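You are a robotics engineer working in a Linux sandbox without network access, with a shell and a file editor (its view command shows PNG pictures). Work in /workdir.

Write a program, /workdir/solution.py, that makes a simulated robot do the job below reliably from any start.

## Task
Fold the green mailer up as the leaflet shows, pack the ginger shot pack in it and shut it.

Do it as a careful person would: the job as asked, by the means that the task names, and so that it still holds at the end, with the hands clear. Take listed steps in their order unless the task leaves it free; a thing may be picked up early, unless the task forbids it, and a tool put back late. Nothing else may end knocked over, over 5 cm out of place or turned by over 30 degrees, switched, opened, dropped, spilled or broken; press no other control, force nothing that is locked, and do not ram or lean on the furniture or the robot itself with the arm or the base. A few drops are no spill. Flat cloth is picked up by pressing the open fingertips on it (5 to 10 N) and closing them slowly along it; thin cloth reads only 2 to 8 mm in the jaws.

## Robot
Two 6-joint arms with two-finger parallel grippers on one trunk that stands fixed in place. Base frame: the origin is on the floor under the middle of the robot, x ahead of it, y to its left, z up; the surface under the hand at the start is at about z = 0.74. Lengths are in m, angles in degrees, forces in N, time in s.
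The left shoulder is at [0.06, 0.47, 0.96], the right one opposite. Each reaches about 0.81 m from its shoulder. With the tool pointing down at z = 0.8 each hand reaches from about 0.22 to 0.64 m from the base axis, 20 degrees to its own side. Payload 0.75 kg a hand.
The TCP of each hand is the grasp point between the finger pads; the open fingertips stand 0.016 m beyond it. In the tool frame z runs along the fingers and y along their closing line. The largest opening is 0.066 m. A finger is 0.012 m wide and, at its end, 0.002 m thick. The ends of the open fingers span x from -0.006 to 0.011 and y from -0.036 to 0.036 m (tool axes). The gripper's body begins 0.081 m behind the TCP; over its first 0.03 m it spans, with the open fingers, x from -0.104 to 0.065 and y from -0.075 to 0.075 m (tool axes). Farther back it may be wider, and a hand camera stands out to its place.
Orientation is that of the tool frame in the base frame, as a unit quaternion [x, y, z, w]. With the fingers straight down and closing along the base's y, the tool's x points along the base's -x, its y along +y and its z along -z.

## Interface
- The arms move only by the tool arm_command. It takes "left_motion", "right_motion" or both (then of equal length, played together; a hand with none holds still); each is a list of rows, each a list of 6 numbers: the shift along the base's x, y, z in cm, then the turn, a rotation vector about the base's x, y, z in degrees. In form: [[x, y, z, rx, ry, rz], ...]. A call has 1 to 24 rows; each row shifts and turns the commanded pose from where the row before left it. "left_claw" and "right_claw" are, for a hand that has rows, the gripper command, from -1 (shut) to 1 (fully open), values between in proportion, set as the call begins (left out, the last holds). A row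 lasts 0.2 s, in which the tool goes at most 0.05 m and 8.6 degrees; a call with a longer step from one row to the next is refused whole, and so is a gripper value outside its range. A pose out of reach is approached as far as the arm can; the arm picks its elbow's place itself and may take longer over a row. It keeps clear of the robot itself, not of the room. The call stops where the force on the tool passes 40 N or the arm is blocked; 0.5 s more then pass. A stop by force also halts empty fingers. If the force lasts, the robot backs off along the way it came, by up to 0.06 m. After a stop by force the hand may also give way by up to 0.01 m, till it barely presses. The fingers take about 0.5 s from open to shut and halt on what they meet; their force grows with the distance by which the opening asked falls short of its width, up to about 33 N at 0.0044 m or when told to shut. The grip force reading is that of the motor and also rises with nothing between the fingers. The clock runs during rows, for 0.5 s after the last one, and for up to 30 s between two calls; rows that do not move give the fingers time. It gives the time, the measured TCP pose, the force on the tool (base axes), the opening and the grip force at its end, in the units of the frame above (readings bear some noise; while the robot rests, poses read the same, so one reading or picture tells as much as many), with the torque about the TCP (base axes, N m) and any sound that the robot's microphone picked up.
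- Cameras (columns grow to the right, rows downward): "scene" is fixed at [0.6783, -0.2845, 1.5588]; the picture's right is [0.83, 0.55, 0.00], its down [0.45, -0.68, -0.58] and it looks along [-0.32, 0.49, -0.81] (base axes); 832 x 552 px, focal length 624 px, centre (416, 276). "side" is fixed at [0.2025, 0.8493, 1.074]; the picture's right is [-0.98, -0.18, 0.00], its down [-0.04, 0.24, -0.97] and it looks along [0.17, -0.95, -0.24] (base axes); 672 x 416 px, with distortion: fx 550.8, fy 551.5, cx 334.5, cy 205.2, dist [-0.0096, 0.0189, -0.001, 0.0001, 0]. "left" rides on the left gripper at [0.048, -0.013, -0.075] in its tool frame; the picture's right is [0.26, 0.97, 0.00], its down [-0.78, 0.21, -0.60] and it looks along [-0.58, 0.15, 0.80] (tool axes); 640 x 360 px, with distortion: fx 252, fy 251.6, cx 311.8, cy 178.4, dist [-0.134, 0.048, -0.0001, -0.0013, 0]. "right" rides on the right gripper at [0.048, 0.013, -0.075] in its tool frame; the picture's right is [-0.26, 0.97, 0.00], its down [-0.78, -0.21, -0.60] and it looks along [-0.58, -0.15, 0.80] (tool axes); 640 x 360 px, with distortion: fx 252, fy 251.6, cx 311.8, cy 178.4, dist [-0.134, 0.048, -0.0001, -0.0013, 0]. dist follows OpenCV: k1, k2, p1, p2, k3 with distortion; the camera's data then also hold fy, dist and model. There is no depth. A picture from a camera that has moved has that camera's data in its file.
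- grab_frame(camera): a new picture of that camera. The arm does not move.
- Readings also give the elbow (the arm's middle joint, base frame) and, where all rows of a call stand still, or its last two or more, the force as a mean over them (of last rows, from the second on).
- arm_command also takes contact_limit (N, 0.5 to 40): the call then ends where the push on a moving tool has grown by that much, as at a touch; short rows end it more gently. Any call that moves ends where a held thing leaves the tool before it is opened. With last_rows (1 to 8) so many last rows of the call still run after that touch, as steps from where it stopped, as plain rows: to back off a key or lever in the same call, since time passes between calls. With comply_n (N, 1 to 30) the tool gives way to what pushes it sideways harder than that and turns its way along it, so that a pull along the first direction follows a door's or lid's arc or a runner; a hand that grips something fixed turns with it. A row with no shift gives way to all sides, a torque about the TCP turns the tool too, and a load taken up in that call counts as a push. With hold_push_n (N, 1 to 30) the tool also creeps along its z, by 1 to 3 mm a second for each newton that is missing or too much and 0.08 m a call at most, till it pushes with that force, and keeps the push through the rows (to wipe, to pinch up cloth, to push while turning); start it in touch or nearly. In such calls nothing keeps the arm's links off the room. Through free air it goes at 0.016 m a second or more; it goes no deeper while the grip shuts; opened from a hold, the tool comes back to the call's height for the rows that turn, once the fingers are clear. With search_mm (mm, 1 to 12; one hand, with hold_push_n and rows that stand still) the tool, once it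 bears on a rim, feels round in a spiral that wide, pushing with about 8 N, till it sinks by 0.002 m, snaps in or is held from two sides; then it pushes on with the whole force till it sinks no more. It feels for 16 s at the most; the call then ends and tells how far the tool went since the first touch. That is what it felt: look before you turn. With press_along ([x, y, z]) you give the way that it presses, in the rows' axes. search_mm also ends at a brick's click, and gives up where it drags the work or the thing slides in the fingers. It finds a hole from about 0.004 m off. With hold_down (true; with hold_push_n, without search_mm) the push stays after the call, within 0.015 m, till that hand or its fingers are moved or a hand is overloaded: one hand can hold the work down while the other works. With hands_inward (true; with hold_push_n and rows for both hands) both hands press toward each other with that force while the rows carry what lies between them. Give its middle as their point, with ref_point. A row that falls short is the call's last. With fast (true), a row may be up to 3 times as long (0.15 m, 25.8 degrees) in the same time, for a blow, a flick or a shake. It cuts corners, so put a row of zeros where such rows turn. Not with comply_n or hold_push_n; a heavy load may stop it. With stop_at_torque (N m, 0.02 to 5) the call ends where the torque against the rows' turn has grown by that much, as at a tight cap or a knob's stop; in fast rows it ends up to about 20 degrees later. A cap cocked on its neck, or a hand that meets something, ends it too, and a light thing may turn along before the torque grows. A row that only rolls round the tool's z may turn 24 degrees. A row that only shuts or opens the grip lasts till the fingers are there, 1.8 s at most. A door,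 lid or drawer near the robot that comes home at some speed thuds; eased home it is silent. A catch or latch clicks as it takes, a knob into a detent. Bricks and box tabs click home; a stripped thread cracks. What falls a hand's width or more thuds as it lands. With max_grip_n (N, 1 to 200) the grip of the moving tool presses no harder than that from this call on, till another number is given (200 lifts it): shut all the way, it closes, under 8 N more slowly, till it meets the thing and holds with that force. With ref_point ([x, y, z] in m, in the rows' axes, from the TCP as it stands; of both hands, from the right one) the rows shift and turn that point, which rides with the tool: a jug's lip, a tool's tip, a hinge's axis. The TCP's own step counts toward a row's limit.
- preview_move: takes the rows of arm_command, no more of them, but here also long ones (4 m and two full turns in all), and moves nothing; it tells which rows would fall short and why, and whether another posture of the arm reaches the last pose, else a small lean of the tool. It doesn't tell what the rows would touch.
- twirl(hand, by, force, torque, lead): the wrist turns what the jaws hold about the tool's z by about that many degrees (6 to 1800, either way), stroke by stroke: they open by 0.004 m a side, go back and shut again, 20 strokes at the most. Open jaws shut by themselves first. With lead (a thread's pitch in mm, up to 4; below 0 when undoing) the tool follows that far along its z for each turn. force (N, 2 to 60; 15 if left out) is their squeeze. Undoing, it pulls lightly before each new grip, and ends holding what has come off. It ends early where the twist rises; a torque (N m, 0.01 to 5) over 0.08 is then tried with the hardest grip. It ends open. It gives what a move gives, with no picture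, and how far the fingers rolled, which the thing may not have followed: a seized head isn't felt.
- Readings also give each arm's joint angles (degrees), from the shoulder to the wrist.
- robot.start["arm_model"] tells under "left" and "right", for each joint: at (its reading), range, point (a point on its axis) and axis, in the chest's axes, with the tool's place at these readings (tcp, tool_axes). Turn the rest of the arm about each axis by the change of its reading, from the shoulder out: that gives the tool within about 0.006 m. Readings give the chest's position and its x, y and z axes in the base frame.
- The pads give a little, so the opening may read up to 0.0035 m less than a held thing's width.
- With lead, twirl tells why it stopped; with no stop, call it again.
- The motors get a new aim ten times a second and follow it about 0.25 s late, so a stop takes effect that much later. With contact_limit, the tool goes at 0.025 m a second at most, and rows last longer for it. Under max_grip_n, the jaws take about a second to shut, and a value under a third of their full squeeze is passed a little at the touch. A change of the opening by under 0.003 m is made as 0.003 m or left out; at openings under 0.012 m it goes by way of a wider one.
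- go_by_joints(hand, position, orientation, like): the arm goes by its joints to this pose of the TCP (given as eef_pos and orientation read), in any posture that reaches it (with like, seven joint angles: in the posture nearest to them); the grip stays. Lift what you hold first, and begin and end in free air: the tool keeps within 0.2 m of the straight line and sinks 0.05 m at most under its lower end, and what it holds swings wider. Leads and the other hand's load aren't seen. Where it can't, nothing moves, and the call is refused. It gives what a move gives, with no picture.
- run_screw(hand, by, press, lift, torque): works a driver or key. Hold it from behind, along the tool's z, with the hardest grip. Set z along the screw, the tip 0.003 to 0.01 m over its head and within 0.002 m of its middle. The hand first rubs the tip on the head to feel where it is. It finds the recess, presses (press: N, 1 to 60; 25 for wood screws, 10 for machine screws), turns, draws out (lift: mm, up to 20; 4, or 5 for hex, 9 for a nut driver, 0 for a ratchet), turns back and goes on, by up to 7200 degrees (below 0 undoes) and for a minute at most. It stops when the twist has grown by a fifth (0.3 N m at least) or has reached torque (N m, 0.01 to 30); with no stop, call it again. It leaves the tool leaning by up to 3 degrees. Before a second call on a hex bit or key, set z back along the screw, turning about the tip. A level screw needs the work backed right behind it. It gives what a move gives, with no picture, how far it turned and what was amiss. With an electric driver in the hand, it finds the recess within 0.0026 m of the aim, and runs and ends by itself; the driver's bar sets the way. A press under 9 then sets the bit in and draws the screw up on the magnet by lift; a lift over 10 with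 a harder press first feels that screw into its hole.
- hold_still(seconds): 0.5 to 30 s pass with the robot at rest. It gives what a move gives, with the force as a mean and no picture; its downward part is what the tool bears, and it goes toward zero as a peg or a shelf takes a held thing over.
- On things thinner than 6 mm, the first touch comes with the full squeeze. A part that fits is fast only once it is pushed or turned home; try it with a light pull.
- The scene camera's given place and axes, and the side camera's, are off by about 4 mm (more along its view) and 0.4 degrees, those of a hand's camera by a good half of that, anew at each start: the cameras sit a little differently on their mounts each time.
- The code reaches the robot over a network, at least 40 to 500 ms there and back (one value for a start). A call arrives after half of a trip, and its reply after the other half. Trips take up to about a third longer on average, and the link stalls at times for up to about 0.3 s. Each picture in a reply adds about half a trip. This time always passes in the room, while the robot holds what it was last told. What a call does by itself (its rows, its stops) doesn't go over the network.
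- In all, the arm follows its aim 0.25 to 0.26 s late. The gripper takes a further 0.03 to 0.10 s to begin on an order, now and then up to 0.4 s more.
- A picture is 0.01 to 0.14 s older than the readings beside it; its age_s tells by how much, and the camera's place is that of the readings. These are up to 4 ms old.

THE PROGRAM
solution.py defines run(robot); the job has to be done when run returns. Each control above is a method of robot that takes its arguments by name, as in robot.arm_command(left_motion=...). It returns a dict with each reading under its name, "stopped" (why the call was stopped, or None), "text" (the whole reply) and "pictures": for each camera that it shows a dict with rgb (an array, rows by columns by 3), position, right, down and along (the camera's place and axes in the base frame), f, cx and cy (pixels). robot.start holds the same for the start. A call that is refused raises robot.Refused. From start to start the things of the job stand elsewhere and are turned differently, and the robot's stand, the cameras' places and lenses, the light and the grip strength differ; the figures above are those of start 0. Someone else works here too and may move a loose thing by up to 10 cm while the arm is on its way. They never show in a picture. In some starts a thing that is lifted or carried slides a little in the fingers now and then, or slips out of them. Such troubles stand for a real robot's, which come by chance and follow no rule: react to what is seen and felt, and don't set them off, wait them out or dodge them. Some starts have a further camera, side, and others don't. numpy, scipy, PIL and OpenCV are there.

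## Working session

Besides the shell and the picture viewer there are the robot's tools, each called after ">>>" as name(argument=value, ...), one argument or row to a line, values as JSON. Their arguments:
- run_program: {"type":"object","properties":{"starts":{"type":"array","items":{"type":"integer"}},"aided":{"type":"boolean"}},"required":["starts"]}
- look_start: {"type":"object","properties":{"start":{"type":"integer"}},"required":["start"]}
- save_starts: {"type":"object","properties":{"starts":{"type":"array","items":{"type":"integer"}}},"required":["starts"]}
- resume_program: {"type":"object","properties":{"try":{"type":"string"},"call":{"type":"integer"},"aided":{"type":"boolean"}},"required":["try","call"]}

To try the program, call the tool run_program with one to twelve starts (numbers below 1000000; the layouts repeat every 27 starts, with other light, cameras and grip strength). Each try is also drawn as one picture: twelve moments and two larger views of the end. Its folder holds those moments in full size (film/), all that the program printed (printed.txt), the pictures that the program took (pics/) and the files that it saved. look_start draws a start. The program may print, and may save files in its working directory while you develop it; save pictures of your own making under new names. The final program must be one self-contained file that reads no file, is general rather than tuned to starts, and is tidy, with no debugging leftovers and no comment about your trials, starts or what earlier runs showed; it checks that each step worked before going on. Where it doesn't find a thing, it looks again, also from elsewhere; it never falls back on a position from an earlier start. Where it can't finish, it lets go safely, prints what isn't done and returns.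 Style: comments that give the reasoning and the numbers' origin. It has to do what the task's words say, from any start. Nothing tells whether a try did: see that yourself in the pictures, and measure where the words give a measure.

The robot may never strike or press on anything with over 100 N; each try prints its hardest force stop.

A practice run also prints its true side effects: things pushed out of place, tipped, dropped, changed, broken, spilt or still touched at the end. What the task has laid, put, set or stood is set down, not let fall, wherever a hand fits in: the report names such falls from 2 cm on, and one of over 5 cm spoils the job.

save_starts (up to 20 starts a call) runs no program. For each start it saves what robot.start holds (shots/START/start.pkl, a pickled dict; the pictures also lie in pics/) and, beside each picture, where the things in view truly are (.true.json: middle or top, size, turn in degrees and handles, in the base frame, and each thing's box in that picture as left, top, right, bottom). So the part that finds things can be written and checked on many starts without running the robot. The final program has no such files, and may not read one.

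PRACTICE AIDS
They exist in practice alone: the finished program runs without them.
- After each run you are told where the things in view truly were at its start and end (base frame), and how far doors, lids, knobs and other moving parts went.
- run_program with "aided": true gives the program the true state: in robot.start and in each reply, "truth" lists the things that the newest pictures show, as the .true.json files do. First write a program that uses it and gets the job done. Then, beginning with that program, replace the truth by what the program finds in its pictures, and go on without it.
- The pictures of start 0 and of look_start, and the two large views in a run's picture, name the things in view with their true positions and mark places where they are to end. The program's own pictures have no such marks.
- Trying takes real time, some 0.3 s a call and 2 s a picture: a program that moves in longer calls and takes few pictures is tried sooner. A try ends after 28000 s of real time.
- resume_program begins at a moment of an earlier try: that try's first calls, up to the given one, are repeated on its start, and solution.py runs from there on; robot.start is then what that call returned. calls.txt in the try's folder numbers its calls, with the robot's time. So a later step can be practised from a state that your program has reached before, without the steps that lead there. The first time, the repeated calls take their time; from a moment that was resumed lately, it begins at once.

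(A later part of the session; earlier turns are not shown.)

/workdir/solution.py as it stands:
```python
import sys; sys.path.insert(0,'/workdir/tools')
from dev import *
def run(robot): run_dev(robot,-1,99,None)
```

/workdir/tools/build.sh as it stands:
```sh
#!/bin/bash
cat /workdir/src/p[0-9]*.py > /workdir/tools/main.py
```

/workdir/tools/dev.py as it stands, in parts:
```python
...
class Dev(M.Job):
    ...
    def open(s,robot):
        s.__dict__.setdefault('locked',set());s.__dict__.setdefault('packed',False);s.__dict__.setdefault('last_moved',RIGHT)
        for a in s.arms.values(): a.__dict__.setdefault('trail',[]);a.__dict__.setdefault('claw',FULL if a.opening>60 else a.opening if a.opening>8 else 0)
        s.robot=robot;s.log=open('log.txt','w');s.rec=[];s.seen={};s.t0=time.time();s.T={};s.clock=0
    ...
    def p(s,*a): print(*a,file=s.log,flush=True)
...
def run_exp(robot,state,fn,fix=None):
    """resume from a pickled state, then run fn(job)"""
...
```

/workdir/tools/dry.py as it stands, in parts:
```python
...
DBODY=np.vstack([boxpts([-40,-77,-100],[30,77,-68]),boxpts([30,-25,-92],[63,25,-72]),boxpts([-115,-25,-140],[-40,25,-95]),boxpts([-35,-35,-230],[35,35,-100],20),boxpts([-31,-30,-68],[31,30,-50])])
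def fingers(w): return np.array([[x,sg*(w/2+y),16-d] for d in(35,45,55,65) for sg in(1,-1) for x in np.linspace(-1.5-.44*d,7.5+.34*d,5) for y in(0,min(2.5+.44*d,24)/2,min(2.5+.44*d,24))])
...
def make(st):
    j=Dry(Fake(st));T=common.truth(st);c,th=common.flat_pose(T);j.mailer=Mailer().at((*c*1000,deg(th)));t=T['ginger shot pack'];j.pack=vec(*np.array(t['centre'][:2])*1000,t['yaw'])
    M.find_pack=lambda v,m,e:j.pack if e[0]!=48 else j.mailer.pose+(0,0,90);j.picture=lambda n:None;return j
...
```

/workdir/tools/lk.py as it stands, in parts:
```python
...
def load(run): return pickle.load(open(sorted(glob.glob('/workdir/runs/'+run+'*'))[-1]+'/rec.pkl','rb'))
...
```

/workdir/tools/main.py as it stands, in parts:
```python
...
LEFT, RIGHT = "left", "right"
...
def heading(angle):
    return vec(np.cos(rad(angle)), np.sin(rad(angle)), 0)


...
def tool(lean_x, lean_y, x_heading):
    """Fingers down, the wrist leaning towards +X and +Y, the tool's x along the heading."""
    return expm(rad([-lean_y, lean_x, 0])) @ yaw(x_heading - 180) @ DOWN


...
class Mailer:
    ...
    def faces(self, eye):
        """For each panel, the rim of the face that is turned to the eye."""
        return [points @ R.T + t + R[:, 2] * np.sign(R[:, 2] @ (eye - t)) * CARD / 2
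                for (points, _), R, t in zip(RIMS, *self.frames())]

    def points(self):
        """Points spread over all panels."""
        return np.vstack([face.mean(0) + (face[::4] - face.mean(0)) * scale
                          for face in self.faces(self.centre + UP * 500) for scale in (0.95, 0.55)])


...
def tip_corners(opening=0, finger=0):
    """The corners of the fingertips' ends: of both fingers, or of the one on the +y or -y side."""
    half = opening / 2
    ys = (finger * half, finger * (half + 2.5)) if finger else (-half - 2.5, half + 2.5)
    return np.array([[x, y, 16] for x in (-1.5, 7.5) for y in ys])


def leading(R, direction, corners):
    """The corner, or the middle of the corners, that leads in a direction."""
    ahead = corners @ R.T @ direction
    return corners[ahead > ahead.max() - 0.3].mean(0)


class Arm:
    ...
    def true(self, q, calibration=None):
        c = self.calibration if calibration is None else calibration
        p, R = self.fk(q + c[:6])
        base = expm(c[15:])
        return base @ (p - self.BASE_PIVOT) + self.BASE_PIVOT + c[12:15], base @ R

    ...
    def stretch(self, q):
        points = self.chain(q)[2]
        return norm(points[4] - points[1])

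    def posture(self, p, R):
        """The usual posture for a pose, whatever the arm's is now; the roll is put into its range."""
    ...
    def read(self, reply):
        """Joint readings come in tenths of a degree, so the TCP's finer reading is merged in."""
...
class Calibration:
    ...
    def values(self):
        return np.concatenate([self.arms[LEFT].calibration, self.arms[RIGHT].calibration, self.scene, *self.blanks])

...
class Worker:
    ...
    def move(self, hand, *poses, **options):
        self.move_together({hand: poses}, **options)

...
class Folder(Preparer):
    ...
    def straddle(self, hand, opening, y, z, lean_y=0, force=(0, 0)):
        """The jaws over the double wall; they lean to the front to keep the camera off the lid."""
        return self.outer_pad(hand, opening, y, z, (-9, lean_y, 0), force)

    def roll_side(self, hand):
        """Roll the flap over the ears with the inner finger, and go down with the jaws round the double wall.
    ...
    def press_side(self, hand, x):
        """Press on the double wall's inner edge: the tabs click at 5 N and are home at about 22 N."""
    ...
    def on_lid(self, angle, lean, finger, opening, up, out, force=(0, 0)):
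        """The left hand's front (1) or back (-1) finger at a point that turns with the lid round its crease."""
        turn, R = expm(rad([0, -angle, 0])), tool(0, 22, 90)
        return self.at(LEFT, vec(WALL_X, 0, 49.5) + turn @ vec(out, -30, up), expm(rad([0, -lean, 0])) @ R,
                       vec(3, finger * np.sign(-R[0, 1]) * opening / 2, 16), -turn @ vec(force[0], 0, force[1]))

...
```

```bash
cd /workdir; for s in 11 22 0; do echo "### $s"; sed -n '/^== 8 /,$p' runs/064_start$s/log.txt | grep -v '^\.' | sed -E 's/ (Lbe|Lfe|Rtop|Rinner|Ltop|Linner|Louter)=[0-9]+\/[0-9]+//g' | cut -c1-150 | awk '{print} /TROUBLE/{c++} c>=1{d++} d>9{exit}'; done
```

```text
### 11
== 8 call 470 clock 958 real 1144
PACK 658,-167,-0 err 0.8,2.7,-0.3
  471 enter:860 r(-9,204,134) e(1,-1,-1) w66/0 | -0,0,0
TOOK 660,-167,-180 err 2.1,1.3,-0.3 w 54.3 lean 32
  477 put_pack_in:1609 r(307,166,45) e(1,-1,-0) w54/9 | -0,0,0 pack(302,-169,39,89,t1) inhand(7,-2,2)
  479 put_pack_in:1610 r(-13,0,89) e(-3,0,-3) w54/9 | 1,2,1 pack(-11,-6,85,-1,t14) inhand(6,-2,1)
  480 put_pack_in:1612 r(-7,1,42) e(-3,1,-2) w54/9 | 2,2,1 pack(-7,-7,38,-1,t14) inhand(6,-1,1)
  481 put_pack_in:1613 r(0,1,34) e(0,1,3) w54/9 | 4,1,3 lid=-4 pack(-1,-6,30,-3,t14) inhand(7,-2,1)
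  482 release_pack:1109 r(2,-0,34) e(2,-0,3) w61/0 | 1,1,3 lid=-6 pack(2,-6,21,-4,t0) inhand(11,1,8)
  483 put_pack_in:1615 r(-17,0,88) e(-1,0,-2) w61/0 | -0,1,4 lid=-1 pack(2,-6,21,-5,t0)
L 491 stand_by:1753 355,1,4 err -0.2,-0.2,0.1 doubt 0.012
PACK 356,-11,-91 err -0.9,-6.9,0.2
  492 enter:860 r(-22,205,134) e(1,1,-1) w66/0 | -0,-0,0
  497 put_pack_in:1604 r(4,1,30) e(1,-3,-1) w56/9 | 0,0,0 pack(4,-6,21,-5,t0) inhand(5,2,9)
  498 put_pack_in:1613 r(2,1,30) e(2,1,-1) w56/9 | 0,0,0 pack(2,-6,21,-2,t0) inhand(5,2,9)
L 508 stand_by:1753 355,2,3 err -0.2,-0.6,-0.0 doubt 0.014
== 9 call 508 clock 1033 real 1210
  509 enter:860 r(-19,202,140) e(3,-2,5) w33/0 | -0,-1,-0
L 513 hold_tuck:1626 355,2,3 err -0.0,-0.9,-0.0 doubt 0.013
L 520 hold_tuck:1633 357,3,4 err -0.2,-0.9,0.1 doubt 0.009
  521 enter:860 l(1,207,127) e(-2,2,-8) w36/0 | -0,-1,0
  524 squeeze_wing:1650 l(43,68,118) e(-2,-3,0) w36/2 | -0,-1,-0 Lwing=108
  525 squeeze_wing:1652 l(46,49,118) e(-1,-2,-0) w27/0 | -0,-1,-0 Lwing=145
  526 squeeze_wing:1653 l(50,48,118) e(-4,-2,-0) w5/33 | -2,-2,1 Lwing=172
  528 release_wing:1658 l(51,47,118) e(-3,-3,-0) w50/0 | -1,-3,1 Lwing=137
  529 release_wing:1659 l(55,124,124) e(1,-1,1) w50/0 | -1,-3,1 Lwing=102
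L 537 stand_by:1753 356,1,4 err -0.1,-1.0,-0.1 doubt 0.014
== 10 call 537 clock 1085 real 1288
  538 enter:860 l(5,205,135) e(-0,-1,0) w33/0 | -0,-1,-0
L 542 hold_tuck:1626 356,-0,4 err -0.3,0.1,0.3 doubt 0.014 Lwing=98/102
  545 hold_tuck:1629 l(55,-10,141) e(0,-2,-1) w2/33 | 1,-1,-0 pack(3,-6,21,-2,t0)
L 549 hold_tuck:1633 358,1,3 err -0.2,-2.0,0.3 doubt 0.007 Lwing=99/102
  553 squeeze_wing:1650 r(43,69,119) e(-2,-2,1) w36/0 | -0,-2,0 Rwing=114
  554 squeeze_wing:1652 r(45,49,117) e(-2,-1,-1) w27/1 | 0,-2,0 Rwing=150
  555 squeeze_wing:1653 r(49,47,118) e(-4,-3,-0) w6/33 | -0,-1,-0 Rwing=172
  556 shut_lid:1687 r(50,47,118) e(-4,-3,-1) w6/33 | -0,-1,-0
  560 shut_lid:1689 l(96,-28,180) e(2,1,-1) w33/0 | 1,-1,-0 pack(4,-6,21,-2,t1)
  561 shut_lid:1690 l(45,-29,143) e(-0,1,1) w33/0 | 4,1,-1 lid=2 tuck=109 pack(3,-6,21,-2,t0)
  562 release_wing:1658 r(53,48,116) e(-1,-2,-2) w40/0 | 4,1,-1 Rwing=148
  563 release_wing:1659 r(55,124,124) e(1,-1,1) w40/0 | 4,1,-1 Rwing=103
L 566 shut_lid:1694 361,2,2 err 0.1,-1.2,-0.1 doubt 0.004 tuck=111/111 Lwing=99/102 Rwing=100/103
TROUBLE 566 OutOfReach("the right arm would run into a joint's stop")
  567 back_off:1744 r(52,51,117) e(0,0,-1) w40/0 | 0,-1,-0 Rwing=148
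  570 back_off:1744 r(45,51,116) e(0,0,-2) w40/0 | 0,-1,-0 Rwing=140
  571 back_off:1744 r(44,72,117) e(-0,0,-1) w40/0 | 0,-1,-0 tuck=112 Rwing=106
  572 back_off:1744 r(90,101,118) e(-1,-1,-0) w40/0 | 0,-1,-0 Rwing=103
  577 back_off:1744 l(89,-29,181) e(-3,-0,-0) w33/0 | 0,-1,-0 tuck=68
  580 leave:864 l(1,201,139) e(4,-4,4) w43/0 r(-18,204,135) e(-2,-0,-0) w50/0 | -7,135,5 back=92 lid=21 tuck=98 pack(3,-14,21,-1,t0)
  581 leave:865 l(-5,207,134) e(-1,2,-1) w66/0 r(-18,205,135) e(-2,0,-0) w66/0 | -7,136,5 lid=8 tuck=68
L 584 stand_by:1753 349,137,7 err 0.2,0.4,-0.3 doubt 0.027 lid=7/8 tuck=111/68 Rwing=101/103
  586 enter:860 r(-33,202,136) e(1,-0,1) w40/0 | 0,0,-0
### 22
== 8 call 502 clock 917 real 1057
PACK 299,-193,75 err 0.6,-1.0,0.4
  503 enter:860 r(-8,205,134) e(0,-0,-1) w66/0 | -1,-1,0
TOOK 299,-193,-105 err 1.8,-0.7,0.4 w 53.5 lean 0
  509 put_pack_in:1609 r(-54,200,41) e(-2,1,-4) w54/8 | -1,-1,0 pack(-55,-197,37,-15,t0) inhand(-2,1,4)
  511 put_pack_in:1610 r(-12,0,86) e(-2,0,-6) w54/8 | -1,-1,0 pack(-10,3,82,0,t15) inhand(-2,1,4)
  512 put_pack_in:1612 r(-6,-0,38) e(-2,-0,-6) w54/8 | -1,-1,0 pack(-4,2,34,-1,t15) inhand(-2,0,4)
  513 put_pack_in:1613 r(-2,-2,31) e(-2,-2,-0) w54/8 | 1,1,1 pack(-2,3,27,0,t14) inhand(-1,1,3)
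  514 release_pack:1109 r(1,-2,28) e(1,-2,-3) w62/0 | -3,1,1 pack(4,3,21,-0,t0) inhand(-2,2,7)
L 523 stand_by:1753 350,7,0 err -0.5,-0.9,0.4 doubt 0.011
== 9 call 523 clock 951 real 1089
  524 enter:860 r(-11,205,134) e(-0,0,-1) w33/0 | -1,-1,0
L 528 hold_tuck:1626 350,7,0 err -0.1,-1.5,0.3 doubt 0.011
L 535 hold_tuck:1633 352,7,0 err -0.6,-0.3,0.5 doubt 0.013
  539 squeeze_wing:1650 l(43,69,118) e(-2,-2,-0) w36/1 | -1,-0,0 Lwing=105
  540 squeeze_wing:1652 l(46,49,118) e(-1,-1,-0) w27/0 | -1,-0,0 Lwing=145
  541 squeeze_wing:1653 l(51,49,117) e(-3,-2,-1) w5/33 | -1,-1,1 Lwing=172
  543 release_wing:1658 l(56,50,117) e(2,-0,-1) w50/0 | -1,-1,1 Lwing=141
  544 release_wing:1659 l(55,124,124) e(1,-1,1) w50/0 | -1,-1,1 Lwing=102
L 552 stand_by:1753 352,7,1 err -0.6,-0.3,0.4 doubt 0.008
== 10 call 552 clock 996 real 1154
L 557 hold_tuck:1626 352,8,1 err -0.7,-1.5,0.3 doubt 0.009
  560 hold_tuck:1629 l(57,-9,142) e(2,-1,0) w2/33 | 2,-3,0 pack(2,3,21,0,t0)
L 564 hold_tuck:1633 354,6,1 err -0.5,-1.3,-0.0 doubt 0.006 Lwing=99/102
  565 enter:860 r(-14,204,136) e(-0,-1,1) w36/0 | -1,-1,-0
  568 squeeze_wing:1650 r(42,69,117) e(-3,-3,-1) w36/1 | -0,-1,-0 Rwing=112
  569 squeeze_wing:1652 r(45,49,116) e(-2,-1,-2) w27/0 | -0,-1,-0 Rwing=146
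  570 squeeze_wing:1653 r(50,49,116) e(-4,-1,-2) w6/33 | -2,-1,-1 Rwing=172
  576 shut_lid:1690 l(44,-29,144) e(-2,0,2) w35/1 | 1,1,-1 tuck=108 pack(2,3,21,0,t0)
  577 release_wing:1658 r(53,50,114) e(-1,-1,-4) w40/1 | 1,1,-1 Rwing=146
  578 release_wing:1659 r(53,123,123) e(-1,-2,-0) w40/0 | 1,1,-1 Rwing=103
L 581 shut_lid:1694 355,8,-0 err -0.2,-0.8,-0.1 doubt 0.004 tuck=110/109 Lwing=99/102 Rwing=100/103
  582 shut_lid:1698 r(85,66,29) e(-0,1,-1) w0/26 | -0,-1,-0
  585 shut_lid:1700 l(-11,-38,106) e(18,-7,46) w37/11 | 1,-6,-0 back=92 lid=35 tuck=119 Lbe=89 Linner=109 pack(2,3,21,-0,t0)
TROUBLE 585 Trouble('the left hand has not got to where it was sent')
  587 back_off:1744 l(42,-34,143) e(-3,-3,1) w34/0 | 3,-2,-0 back=88 lid=4 tuck=107 Lbe=86 Linner=73 pack(1,3,22,-1,t1)
  588 back_off:1744 l(93,-30,181) e(-0,-1,-1) w34/0 | 2,-2,0 lid=12 tuck=70
  594 back_off:1744 r(54,54,118) e(1,3,-0) w40/0 | -1,20,5 pack(0,3,21,-1,t0)
  596 back_off:1744 r(55,53,118) e(1,2,-0) w40/0 | -2,20,5 Rwing=106
  598 back_off:1744 r(45,71,118) e(-0,-1,0) w40/0 | -2,21,5 Rwing=103
  604 leave:864 l(-11,205,134) e(-0,0,-1) w44/0 r(-11,205,136) e(-1,0,1) w50/0 | -2,21,5 Louter=54 Ltop=47
L 608 stand_by:1753 355,27,5 err -1.4,2.4,-0.1 doubt 0.048 lid=13/13 tuck=110/70 Rwing=100/103
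  609 enter:860 r(-26,203,136) e(1,-1,1) w40/0 | -1,2,0
L 613 pinch_front:1353 355,28,5 err -0.8,1.7,0.0 doubt 0.117 tuck=110/70 Rwing=101/103
### 0
== 8 call 494 clock 1084 real 1224
PACK 290,-156,-31 err -0.5,1.6,-0.1
  495 enter:860 r(-9,206,134) e(0,0,-1) w66/0 | -0,-1,0
TOOK 291,-157,-210 err 0.5,0.8,0.6 w 53.3 lean 0
  501 put_pack_in:1609 r(-65,165,42) e(-1,2,-3) w53/9 | -0,-1,0 pack(-66,-164,39,60,t0) inhand(0,-0,3)
  503 put_pack_in:1610 r(-13,-1,87) e(-3,-1,-5) w53/10 | -0,-1,0 pack(-12,-1,84,-0,t14) inhand(3,-0,3)
  504 put_pack_in:1612 r(-5,0,40) e(-1,1,-4) w53/10 | -0,-1,0 pack(-4,-2,36,-0,t14) inhand(3,-1,4)
  505 put_pack_in:1613 r(-2,-0,30) e(-2,0,-1) w53/10 | 0,-0,0 pack(-1,-2,27,0,t14) inhand(2,-0,3)
  506 release_pack:1109 r(2,-1,29) e(1,-0,-2) w61/0 | -2,0,0 pack(2,-2,21,1,t0) inhand(3,4,7)
L 515 stand_by:1753 352,7,0 err 0.1,-0.5,0.2 doubt 0.015
== 9 call 515 clock 1132 real 1265
  516 enter:860 r(-11,205,135) e(-1,-0,0) w33/0 | 0,-1,0
L 520 hold_tuck:1626 352,7,0 err 0.3,-0.8,0.2 doubt 0.013
L 527 hold_tuck:1633 353,7,1 err -0.1,-0.1,-0.0 doubt 0.016
  531 squeeze_wing:1650 l(43,70,118) e(-2,-1,-0) w36/1 | -0,-0,-0 Lwing=104
  532 squeeze_wing:1652 l(46,50,117) e(-1,-0,-1) w27/0 | -0,-0,-0 Lwing=142
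  533 squeeze_wing:1653 l(52,50,117) e(-2,-0,-1) w5/33 | -1,-0,0 Lwing=172
  535 release_wing:1658 l(52,50,117) e(-2,-1,-1) w50/0 | -0,-0,-0 Lwing=136
  536 release_wing:1659 l(54,124,123) e(0,-1,0) w50/0 | -0,-0,-0 Lwing=102
L 544 stand_by:1753 354,9,1 err -0.1,-1.1,-0.0 doubt 0.020
== 10 call 544 clock 1189 real 1344
  545 enter:860 l(-8,206,135) e(-0,1,-0) w33/0 | -0,-1,-0
L 549 hold_tuck:1626 354,7,0 err -0.2,0.4,0.1 doubt 0.014
  552 hold_tuck:1629 l(56,-9,141) e(1,-1,-1) w2/33 | 1,-1,0 pack(1,-2,21,1,t0)
L 556 hold_tuck:1633 355,7,1 err 0.3,-0.5,-0.2 doubt 0.011
  560 squeeze_wing:1650 r(43,70,118) e(-3,-1,-0) w36/1 | 0,-1,-0 Rwing=108
  561 squeeze_wing:1652 r(46,49,117) e(-1,-1,-1) w27/1 | 0,-1,-0 Rwing=148
  562 squeeze_wing:1653 r(49,48,116) e(-4,-2,-1) w6/33 | -0,0,-1 Rwing=172
  568 shut_lid:1690 l(45,-29,144) e(-1,1,2) w35/1 | 3,2,-1 tuck=107 pack(2,-3,21,2,t0)
  569 release_wing:1658 r(53,49,114) e(-1,-1,-4) w40/0 | 3,2,-2 Rwing=145
  570 release_wing:1659 r(54,125,123) e(0,-1,0) w40/0 | 3,2,-2 Rwing=103
L 573 shut_lid:1694 358,9,-1 err 0.4,-0.5,-0.0 doubt 0.003 tuck=109/108 Rwing=100/103
  574 shut_lid:1698 r(85,64,30) e(0,-1,-0) w0/26 | 0,-1,-0 tuck=109
  577 shut_lid:1700 l(-27,-30,63) e(2,-0,4) w34/3 | 3,-0,0 back=92 lid=71 tuck=114 pack(2,-3,21,1,t0)
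  578 shut_lid:1702 l(-35,-29,67) e(2,1,1) w33/1 | 2,1,-2 lid=74 tuck=101 pack(2,-3,21,1,t0)
  579 press_lid:1709 l(-44,-30,62) e(1,0,2) w42/1 | -2,1,-3 lid=79 tuck=99 pack(2,-3,21,2,t0)
  580 press_lid:1709 l(-45,-29,54) e(1,1,2) w42/0 | -2,1,-3 lid=86 tuck=93
  581 press_lid:1709 l(-46,-27,46) e(-0,3,-1) w42/1 | -2,1,-3 lid=91 tuck=88
L 589 stand_by:1753 356,9,-4 err 0.3,1.3,-0.4 doubt 0.019 lid=89/91 tuck=90/88 Rwing=100/103
== 11 call 589 clock 1283 real 1490
== end call 589 clock 1283 real 1490
== end call 589 clock 1283 real 1490
```

```bash
cd /workdir; cat >> tools/dev.py <<'E'

def run_any(robot,states,fn):
    """pick the state that matches this resumed moment"""
    def dist(p):
        j=pickle.load(open(p,'rb'));d=0
        for a in j.arms.values(): q=a.q.copy();a.read(robot.start);d+=norm(q-a.q)
        return d
    run_exp(robot,min(states,key=dist),fn)
E
cat > tools/exps.sh <<'E'
#!/bin/bash
# exps.sh run:state run:state ... <<< "body using j"
/workdir/tools/build.sh
L=""; for x in "$@"; do d=$(ls -d /workdir/runs/${x%%:*} | tail -1); L="$L'$d/state_${x##*:}.pkl',"; done
{ echo "import sys; sys.path.insert(0,'/workdir/tools')"; echo "from dev import *"; echo "def body(j):"; sed 's/^/    /'; echo "def run(robot): run_any(robot,[$L],body)"; } > /workdir/solution.py
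E
chmod +x tools/exps.sh
tools/exps.sh 064_start7:c481 064_start22:c460 <<'E'
h=LEFT;j.roll_side(h);c=j.clicks
def sq(o,z=9,f=(0,0),lean=0,still=4):
    j.move(h,j.straddle(h,max(o,10),90,z,lean,f),opening=o,still=still,touching=True);j.p('  ->',o,z,f,'clicks',j.clicks-c,[round(j.true['left '+k],1) for k in('outer','top','inner')],f'w {j.arms[h].opening:.1f}');return j.clicks>=c+2
j.move(h,j.straddle(h,16,90,9),opening=10,still=4,touching=True)
j.p('  ->',j.clicks-c,[round(j.true['left '+k],1) for k in('outer','top','inner')],f'w {j.arms[h].opening:.1f}')
sq(7) or sq(7,5,(0,-4)) or sq(3) or sq(3,5,(0,-6))
j.move(h, j.straddle(h, 14, 92, 6), opening=14, still=2, touching=True)
j.move(h, j.straddle(h, 30, 100, 12), opening=30, still=2, step=30)
j.move(h, j.straddle(h, 30, 100, 75, 5))
j.press_side(h,0)
E
```

```text
(no output)
```

>>> resume_program(
  try="064_start7",
  call=481,
  aided=true,
)

```text
start 7: the program ran to its end; ended at 974 s after 19 calls; force stops 0; side effects: gift front is still touched; picture: runs/065_start7/film.png
truly, at the start (base frame, m): green mailer middle [0.267, 0.012, 0.741], turned -127.0 degrees; ginger shot pack middle [0.409, -0.276, 0.758], turned 163.0 degrees; green mailer inside top [0.271, 0.009, 0.743], turned -127.0 degrees; green mailer left back ear middle [0.393, 0.051, 0.741], turned to 0.0 degrees (shut 90.0, open 0.0); green mailer left outer wall middle [0.336, 0.101, 0.741], turned to -0.0 degrees (shut 90.0, open 0.0); green mailer left wall top middle [0.353, 0.123, 0.741], turned to 0.0 degrees (shut 90.0, open 0.0); green mailer left inner wall middle [0.369, 0.144, 0.741], turned to 0.0 degrees (shut 90.0, open 0.0); green mailer back wall middle [0.328, -0.035, 0.741], turned to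 -0.0 degrees (shut 90.0, open 0.0); kale wad middle [0.381, -0.4, 0.764], turned -85.0 degrees; green mailer left lid wing middle [0.446, -0.006, 0.741], turned to 0.0 degrees (shut 90.0, open 0.0); green mailer left front ear middle [0.273, 0.143, 0.741], turned to -0.0 degrees (shut 90.0, open 0.0); green mailer lid middle [0.388, -0.08, 0.741], turned to -0.0 degrees (shut 90.0, open 0.0); pineapple cube middle [0.31, -0.425, 0.764], turned -111.0 degrees; green mailer front wall middle [0.207, 0.058, 0.741], turned to 0.0 degrees (shut 90.0, open 0.0); kale wad middle [0.377, -0.457, 0.764], turned -98.0 degrees; green mailer right lid wing middle [0.332, -0.156, 0.741], turned to 0.0 degrees (shut 90.0, open 0.0)
truly, at the end (base frame, m): green mailer middle [0.368, 0.001, 0.741], turned -92.0 degrees; ginger shot pack middle [0.409, -0.276, 0.758], turned 163.0 degrees; green mailer inside top [0.372, 0.001, 0.743], turned -92.0 degrees; green mailer right front ear middle [0.335, -0.083, 0.764], turned to 89.4 degrees (shut 90.0, open 0.0); green mailer left wall top middle [0.371, 0.086, 0.79], turned to 84.9 degrees (shut 90.0, open 0.0); green mailer front wall middle [0.316, 0.003, 0.765], turned to 90.7 degrees (shut 90.0, open 0.0); green mailer right inner wall middle [0.365, -0.08, 0.766], turned to 86.6 degrees (shut 90.0, open 0.0); green mailer left lid wing middle [0.423, 0.093, 0.842], turned to 1.2 degrees (shut 90.0, open 0.0); green mailer right outer wall middle [0.365, -0.088, 0.766], turned to 89.4 degrees (shut 90.0, open 0.0); green mailer left inner wall middle [0.371, 0.082, 0.767], turned to 94.2 degrees (shut 90.0, open 0.0); green mailer right wall top middle [0.365, -0.084, 0.789], turned to 92.5 degrees (shut 90.0, open 0.0);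 green mailer left outer wall middle [0.371, 0.089, 0.766], turned to 89.4 degrees (shut 90.0, open 0.0); green mailer left front ear middle [0.341, 0.087, 0.764], turned to 89.4 degrees (shut 90.0, open 0.0); green mailer left back ear middle [0.401, 0.085, 0.764], turned to 89.4 degrees (shut 90.0, open 0.0); green mailer right back ear middle [0.395, -0.085, 0.764], turned to 89.4 degrees (shut 90.0, open 0.0); green mailer lid middle [0.42, -0.001, 0.84], turned to 0.9 degrees (shut 90.0, open 0.0)
truly, parts that move: green mailer left back ear turns from 90 (shut) to 0 (open) degrees: 0 at the start, -17.1 to 147.2 on the way, 89.4 at the end; green mailer left outer wall turns from 90 (shut) to 0 (open) degrees: -0 at the start, -0 to 90.6 on the way, 89.4 at the end; green mailer left wall top turns from 90 (shut) to 0 (open) degrees: 0 at the start, 0 to 99.7 on the way, 84.9 at the end; green mailer left inner wall turns from 90 (shut) to 0 (open) degrees: 0 at the start, 0 to 109.9 on the way, 94.2 at the end; green mailer back wall turns from 90 (shut) to 0 (open) degrees: -0 at the start, -0 to 143.8 on the way, 89.4 at the end; green mailer left lid wing turns from 90 (shut) to 0 (open) degrees: 0 at the start, 0 to 7.5 on the way, 1.2 at the end; green mailer left front ear turns from 90 (shut) to 0 (open) degrees: -0 at the start, -20.1 to 146.8 on the way, 89.4 at the end; green mailer lid turns from 90 (shut) to 0 (open) degrees: -0 at the start, -0.7 to 14.1 on the way, 0.9 at the end
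```

```bash
cd /workdir; cut -c1-150 runs/065*/log.txt
```

```text
  482 enter:860 l(-15,206,135) e(-0,2,-0) w24/0 | -1,1,0 front=90 back=88 Lbe=86 Lfe=87 Louter=50 Rbe=89 Rfe=89 Router=89 Rtop=92 Rinner=87
. 483 enter:861 l(-2,202,56) e(0,-0,-0) w24/0 | -1,1,0
  484 roll_side:1494 l(1,141,58) e(1,1,-0) w24/0 | -1,1,0 Louter=67
  485 roll_side:1495 l(-1,94,61) e(-1,-1,-1) w24/0 | -1,1,0 Lbe=90 Lfe=90 Louter=91 Ltop=20 Linner=10
  486 roll_side:1496 l(-1,83,50) e(-1,0,-0) w24/0 | -1,1,0 Ltop=69
  487 roll_side:1507 l(-2,81,41) e(-1,-0,-0) w24/0 | -1,1,0 Ltop=98
  488 roll_side:1507 l(-3,80,32) e(-2,-1,0) w22/3 | -1,1,0 Linner=37
  489 roll_side:1507 l(-4,80,22) e(-3,-1,-1) w22/2 | -1,1,0 Linner=54
  490 roll_side:1507 l(-4,77,10) e(-4,-1,1) w26/4 | -1,1,0 Linner=58
  491  l(-1,84,10) e(-1,2,1) w12/5 | 1,-0,-1 Ltop=71 Linner=106
  -> 0 [np.float64(89.6), np.float64(70.8), np.float64(105.6)] w 11.6
  492  l(-1,85,10) e(-1,-0,1) w9/11 | 1,-0,-1 Linner=110
  -> 7 9 (0, 0) clicks 0 [np.float64(90.0), np.float64(70.2), np.float64(109.9)] w 8.7
  HEARD 493 click, click
  493  l(-1,84,8) e(-1,-1,3) w9/11 | 1,-0,-1 Ltop=80 Linner=100
  -> 7 5 (0, -4) clicks 2 [np.float64(89.6), np.float64(80.2), np.float64(100.2)] w 8.7
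. 494  l(-2,86,4) e(-2,1,-2) w14/0 | 1,-0,-1
. 495  l(-3,87,10) e(-3,2,-2) w30/0 | 1,-0,-1
. 496  l(-1,84,76) e(-1,-1,-0) w30/0 | 1,-0,-1
. 497 press_side:1530 l(-1,85,73) e(-1,1,-2) w0/23 | 1,-0,-1
. 498 press_side:1531 l(-0,84,55) e(-0,-0,-1) w0/23 | 1,-0,-1
  499 press_side:1532 l(-1,84,51) e(-1,0,-1) w0/24 | 1,-0,-1 Ltop=84 Linner=95
. 500 press_side:1534 l(-1,83,75) e(-1,-1,-0) w0/23 | 1,-0,-0
== end call 500 clock 974 real 74
```

```bash
cd /workdir; cat > /tmp/t11.py <<'E'
import sys;sys.path.insert(0,'/workdir/tools')
from dry import *
j=make(26);a=j.arms[RIGHT];print(deg(a.limits).T)
j.mailer=j.mailer.at(FOR_LID)
for n in("front","back","left outer","right outer","left top","right top","left inner","right inner"): j.mailer[n]=90
j.mailer['left wing']=j.mailer['right wing']=102;j.mailer['tuck']=100
for lean in((34,44,52),(34,44,62),(34,44,72),(30,40,65),(25,44,65),(25,35,70),(20,45,70),(34,44,90),(34,44,120),(34,44,142)):
    R=tool(*lean);out=[]
    for pose in((355,5,0),(368,12,7),(342,-5,-7)):
        j.mailer=j.mailer.at(pose)
        for pt in((100,150,90),(55,45,22)):
            p=j.at(RIGHT,pt,R)
            try: q=a.posture(p.p,p.R);out.append(f'{deg(q[3]):.0f}/{deg(q[4]):.0f}/{deg(q[5]):.0f} s{a.stretch(q):.0f}')
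            except Trouble as e: out.append('X')
    P=DBODY@p.R.T+p.p;tree=cKDTree(np.vstack(j.mailer.faces(UP*2000)+[j.mailer.points()]))
    print(lean,*out,f'table {P[:,2].min()-740:.0f} card {tree.query(P)[0].min():.0f}',sep=' | ')
E
python3 /tmp/t11.py
```

```text
[[-175. -104.    2. -175. -105. -175.]
 [ 175.   70.  178.  175.  126.  175.]]
(34, 44, 52) | 52/87/-123 s536 | 58/76/-121 s547 | 51/101/-114 s592 | X | 56/77/-129 s478 | 64/67/-127 s502 | table 22 card 11
(34, 44, 62) | 52/87/-113 s537 | 58/76/-111 s548 | 51/101/-104 s593 | X | 56/77/-119 s479 | 64/67/-117 s502 | table 19 card 8
(34, 44, 72) | 52/87/-103 s537 | 58/76/-101 s548 | X | X | 56/77/-109 s479 | 64/67/-107 s503 | table 18 card 8
(30, 40, 65) | 48/83/-109 s531 | 54/72/-106 s543 | 46/96/-102 s586 | X | 52/73/-114 s474 | 60/62/-111 s498 | table 30 card 1
(25, 44, 65) | 52/76/-116 s510 | 58/65/-114 s522 | 48/88/-110 s566 | 53/75/-109 s564 | 57/67/-121 s453 | 66/56/-120 s477 | table 30 card 4
(25, 35, 70) | 43/78/-102 s524 | 48/67/-97 s537 | 40/91/-98 s577 | 44/79/-94 s578 | 47/68/-105 s469 | 53/58/-100 s495 | table 42 card 2
(20, 45, 70) | 53/70/-115 s494 | 61/58/-114 s506 | 49/81/-110 s550 | 55/68/-109 s548 | 59/62/-120 s437 | 69/51/-120 s462 | table 33 card 1
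(34, 44, 90) | 52/87/-85 s538 | 58/76/-83 s549 | X | X | 56/77/-91 s480 | 64/67/-89 s504 | table 13 card 4
(34, 44, 120) | 52/87/-55 s539 | 58/76/-53 s550 | X | X | 56/77/-61 s481 | 64/67/-59 s505 | table 2 card 7
(34, 44, 142) | 52/87/-33 s540 | 58/76/-31 s551 | X | X | 56/77/-39 s482 | 64/67/-37 s505 | table 6 card 5
```

```bash
cd /workdir; cat > /tmp/t11.py <<'E'
import sys;sys.path.insert(0,'/workdir/tools')
from dry import *
import itertools
j=make(26);a=j.arms[RIGHT]
for n in("front","back","left outer","right outer","left top","right top","left inner","right inner"): j.mailer[n]=90
j.mailer['left wing']=j.mailer['right wing']=102;j.mailer['tuck']=100
j.mailer=j.mailer.at((368,12,7));m=j.mailer
pts=np.vstack([f.mean(0)+(f[::2]-f.mean(0))*k for f in m.faces(UP*2000) for k in(1,.9,.8,.7,.6,.5,.4,.2)]);tree=cKDTree(pts)
L=[]
for ang,lean in((0,0),(25,8),(55,20),(74,35)):
    p=j.on_lid(ang,lean,1,34,92,-26);L.append(np.vstack([DBODY,fingers(34)])@p.R.T+p.p)
Lt=cKDTree(np.vstack(L));res=[]
for lx,ly,h,y,z in itertools.product((14,18,22,26,30,34),(36,44,52),(0,15,30,45,60),(45,55,65),(22,)):
    R=tool(lx,ly,h);p=j.at(RIGHT,(55,y,z),R,leading(R,heading(180),tip_corners()))
    try: q=a.posture(p.p,p.R)
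    except Trouble: continue
    P=np.vstack([DBODY,fingers(0)])@p.R.T+p.p
    res.append((tree.query(P)[0].min(),lx,ly,h,y,a.stretch(q),deg(q[5]),P[:,2].min()-740,Lt.query(P)[0].min()))
res=[r for r in res if r[5]<572 and r[6]>-160 and r[7]>15]
for y in(45,55,65):
  for r in sorted([r for r in res if r[4]==y])[::-1][:6]: print('card %.0f lean %d %d %d y %d stretch %.0f roll %.0f table %.0f hands %.0f'%r)
E
python3 /tmp/t11.py
```

```text
card 3 lean 26 44 45 y 45 stretch 570 roll -128 table 24 hands 22
card 2 lean 26 44 15 y 45 stretch 570 roll -158 table 17 hands 39
card 2 lean 18 44 45 y 45 stretch 546 roll -134 table 27 hands 20
card 2 lean 18 44 30 y 45 stretch 546 roll -149 table 26 hands 37
card 2 lean 14 52 60 y 45 stretch 525 roll -133 table 19 hands 31
card 2 lean 22 44 45 y 45 stretch 558 roll -131 table 26 hands 24
card 2 lean 26 44 45 y 55 stretch 566 roll -129 table 24 hands 32
card 2 lean 22 36 60 y 55 stretch 564 roll -109 table 34 hands 5
card 2 lean 14 44 0 y 55 stretch 528 roll 173 table 22 hands 35
card 2 lean 26 44 30 y 55 stretch 566 roll -144 table 24 hands 49
card 2 lean 18 44 45 y 55 stretch 541 roll -136 table 27 hands 30
card 2 lean 18 52 45 y 55 stretch 533 roll -145 table 17 hands 52
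card 4 lean 22 36 45 y 65 stretch 560 roll -125 table 32 hands 22
card 4 lean 26 44 60 y 65 stretch 562 roll -116 table 27 hands 30
card 4 lean 26 44 30 y 65 stretch 562 roll -146 table 24 hands 59
card 4 lean 18 36 45 y 65 stretch 547 roll -128 table 33 hands 19
card 3 lean 26 44 45 y 65 stretch 562 roll -131 table 24 hands 42
card 3 lean 22 44 60 y 65 stretch 549 roll -119 table 28 hands 28
```

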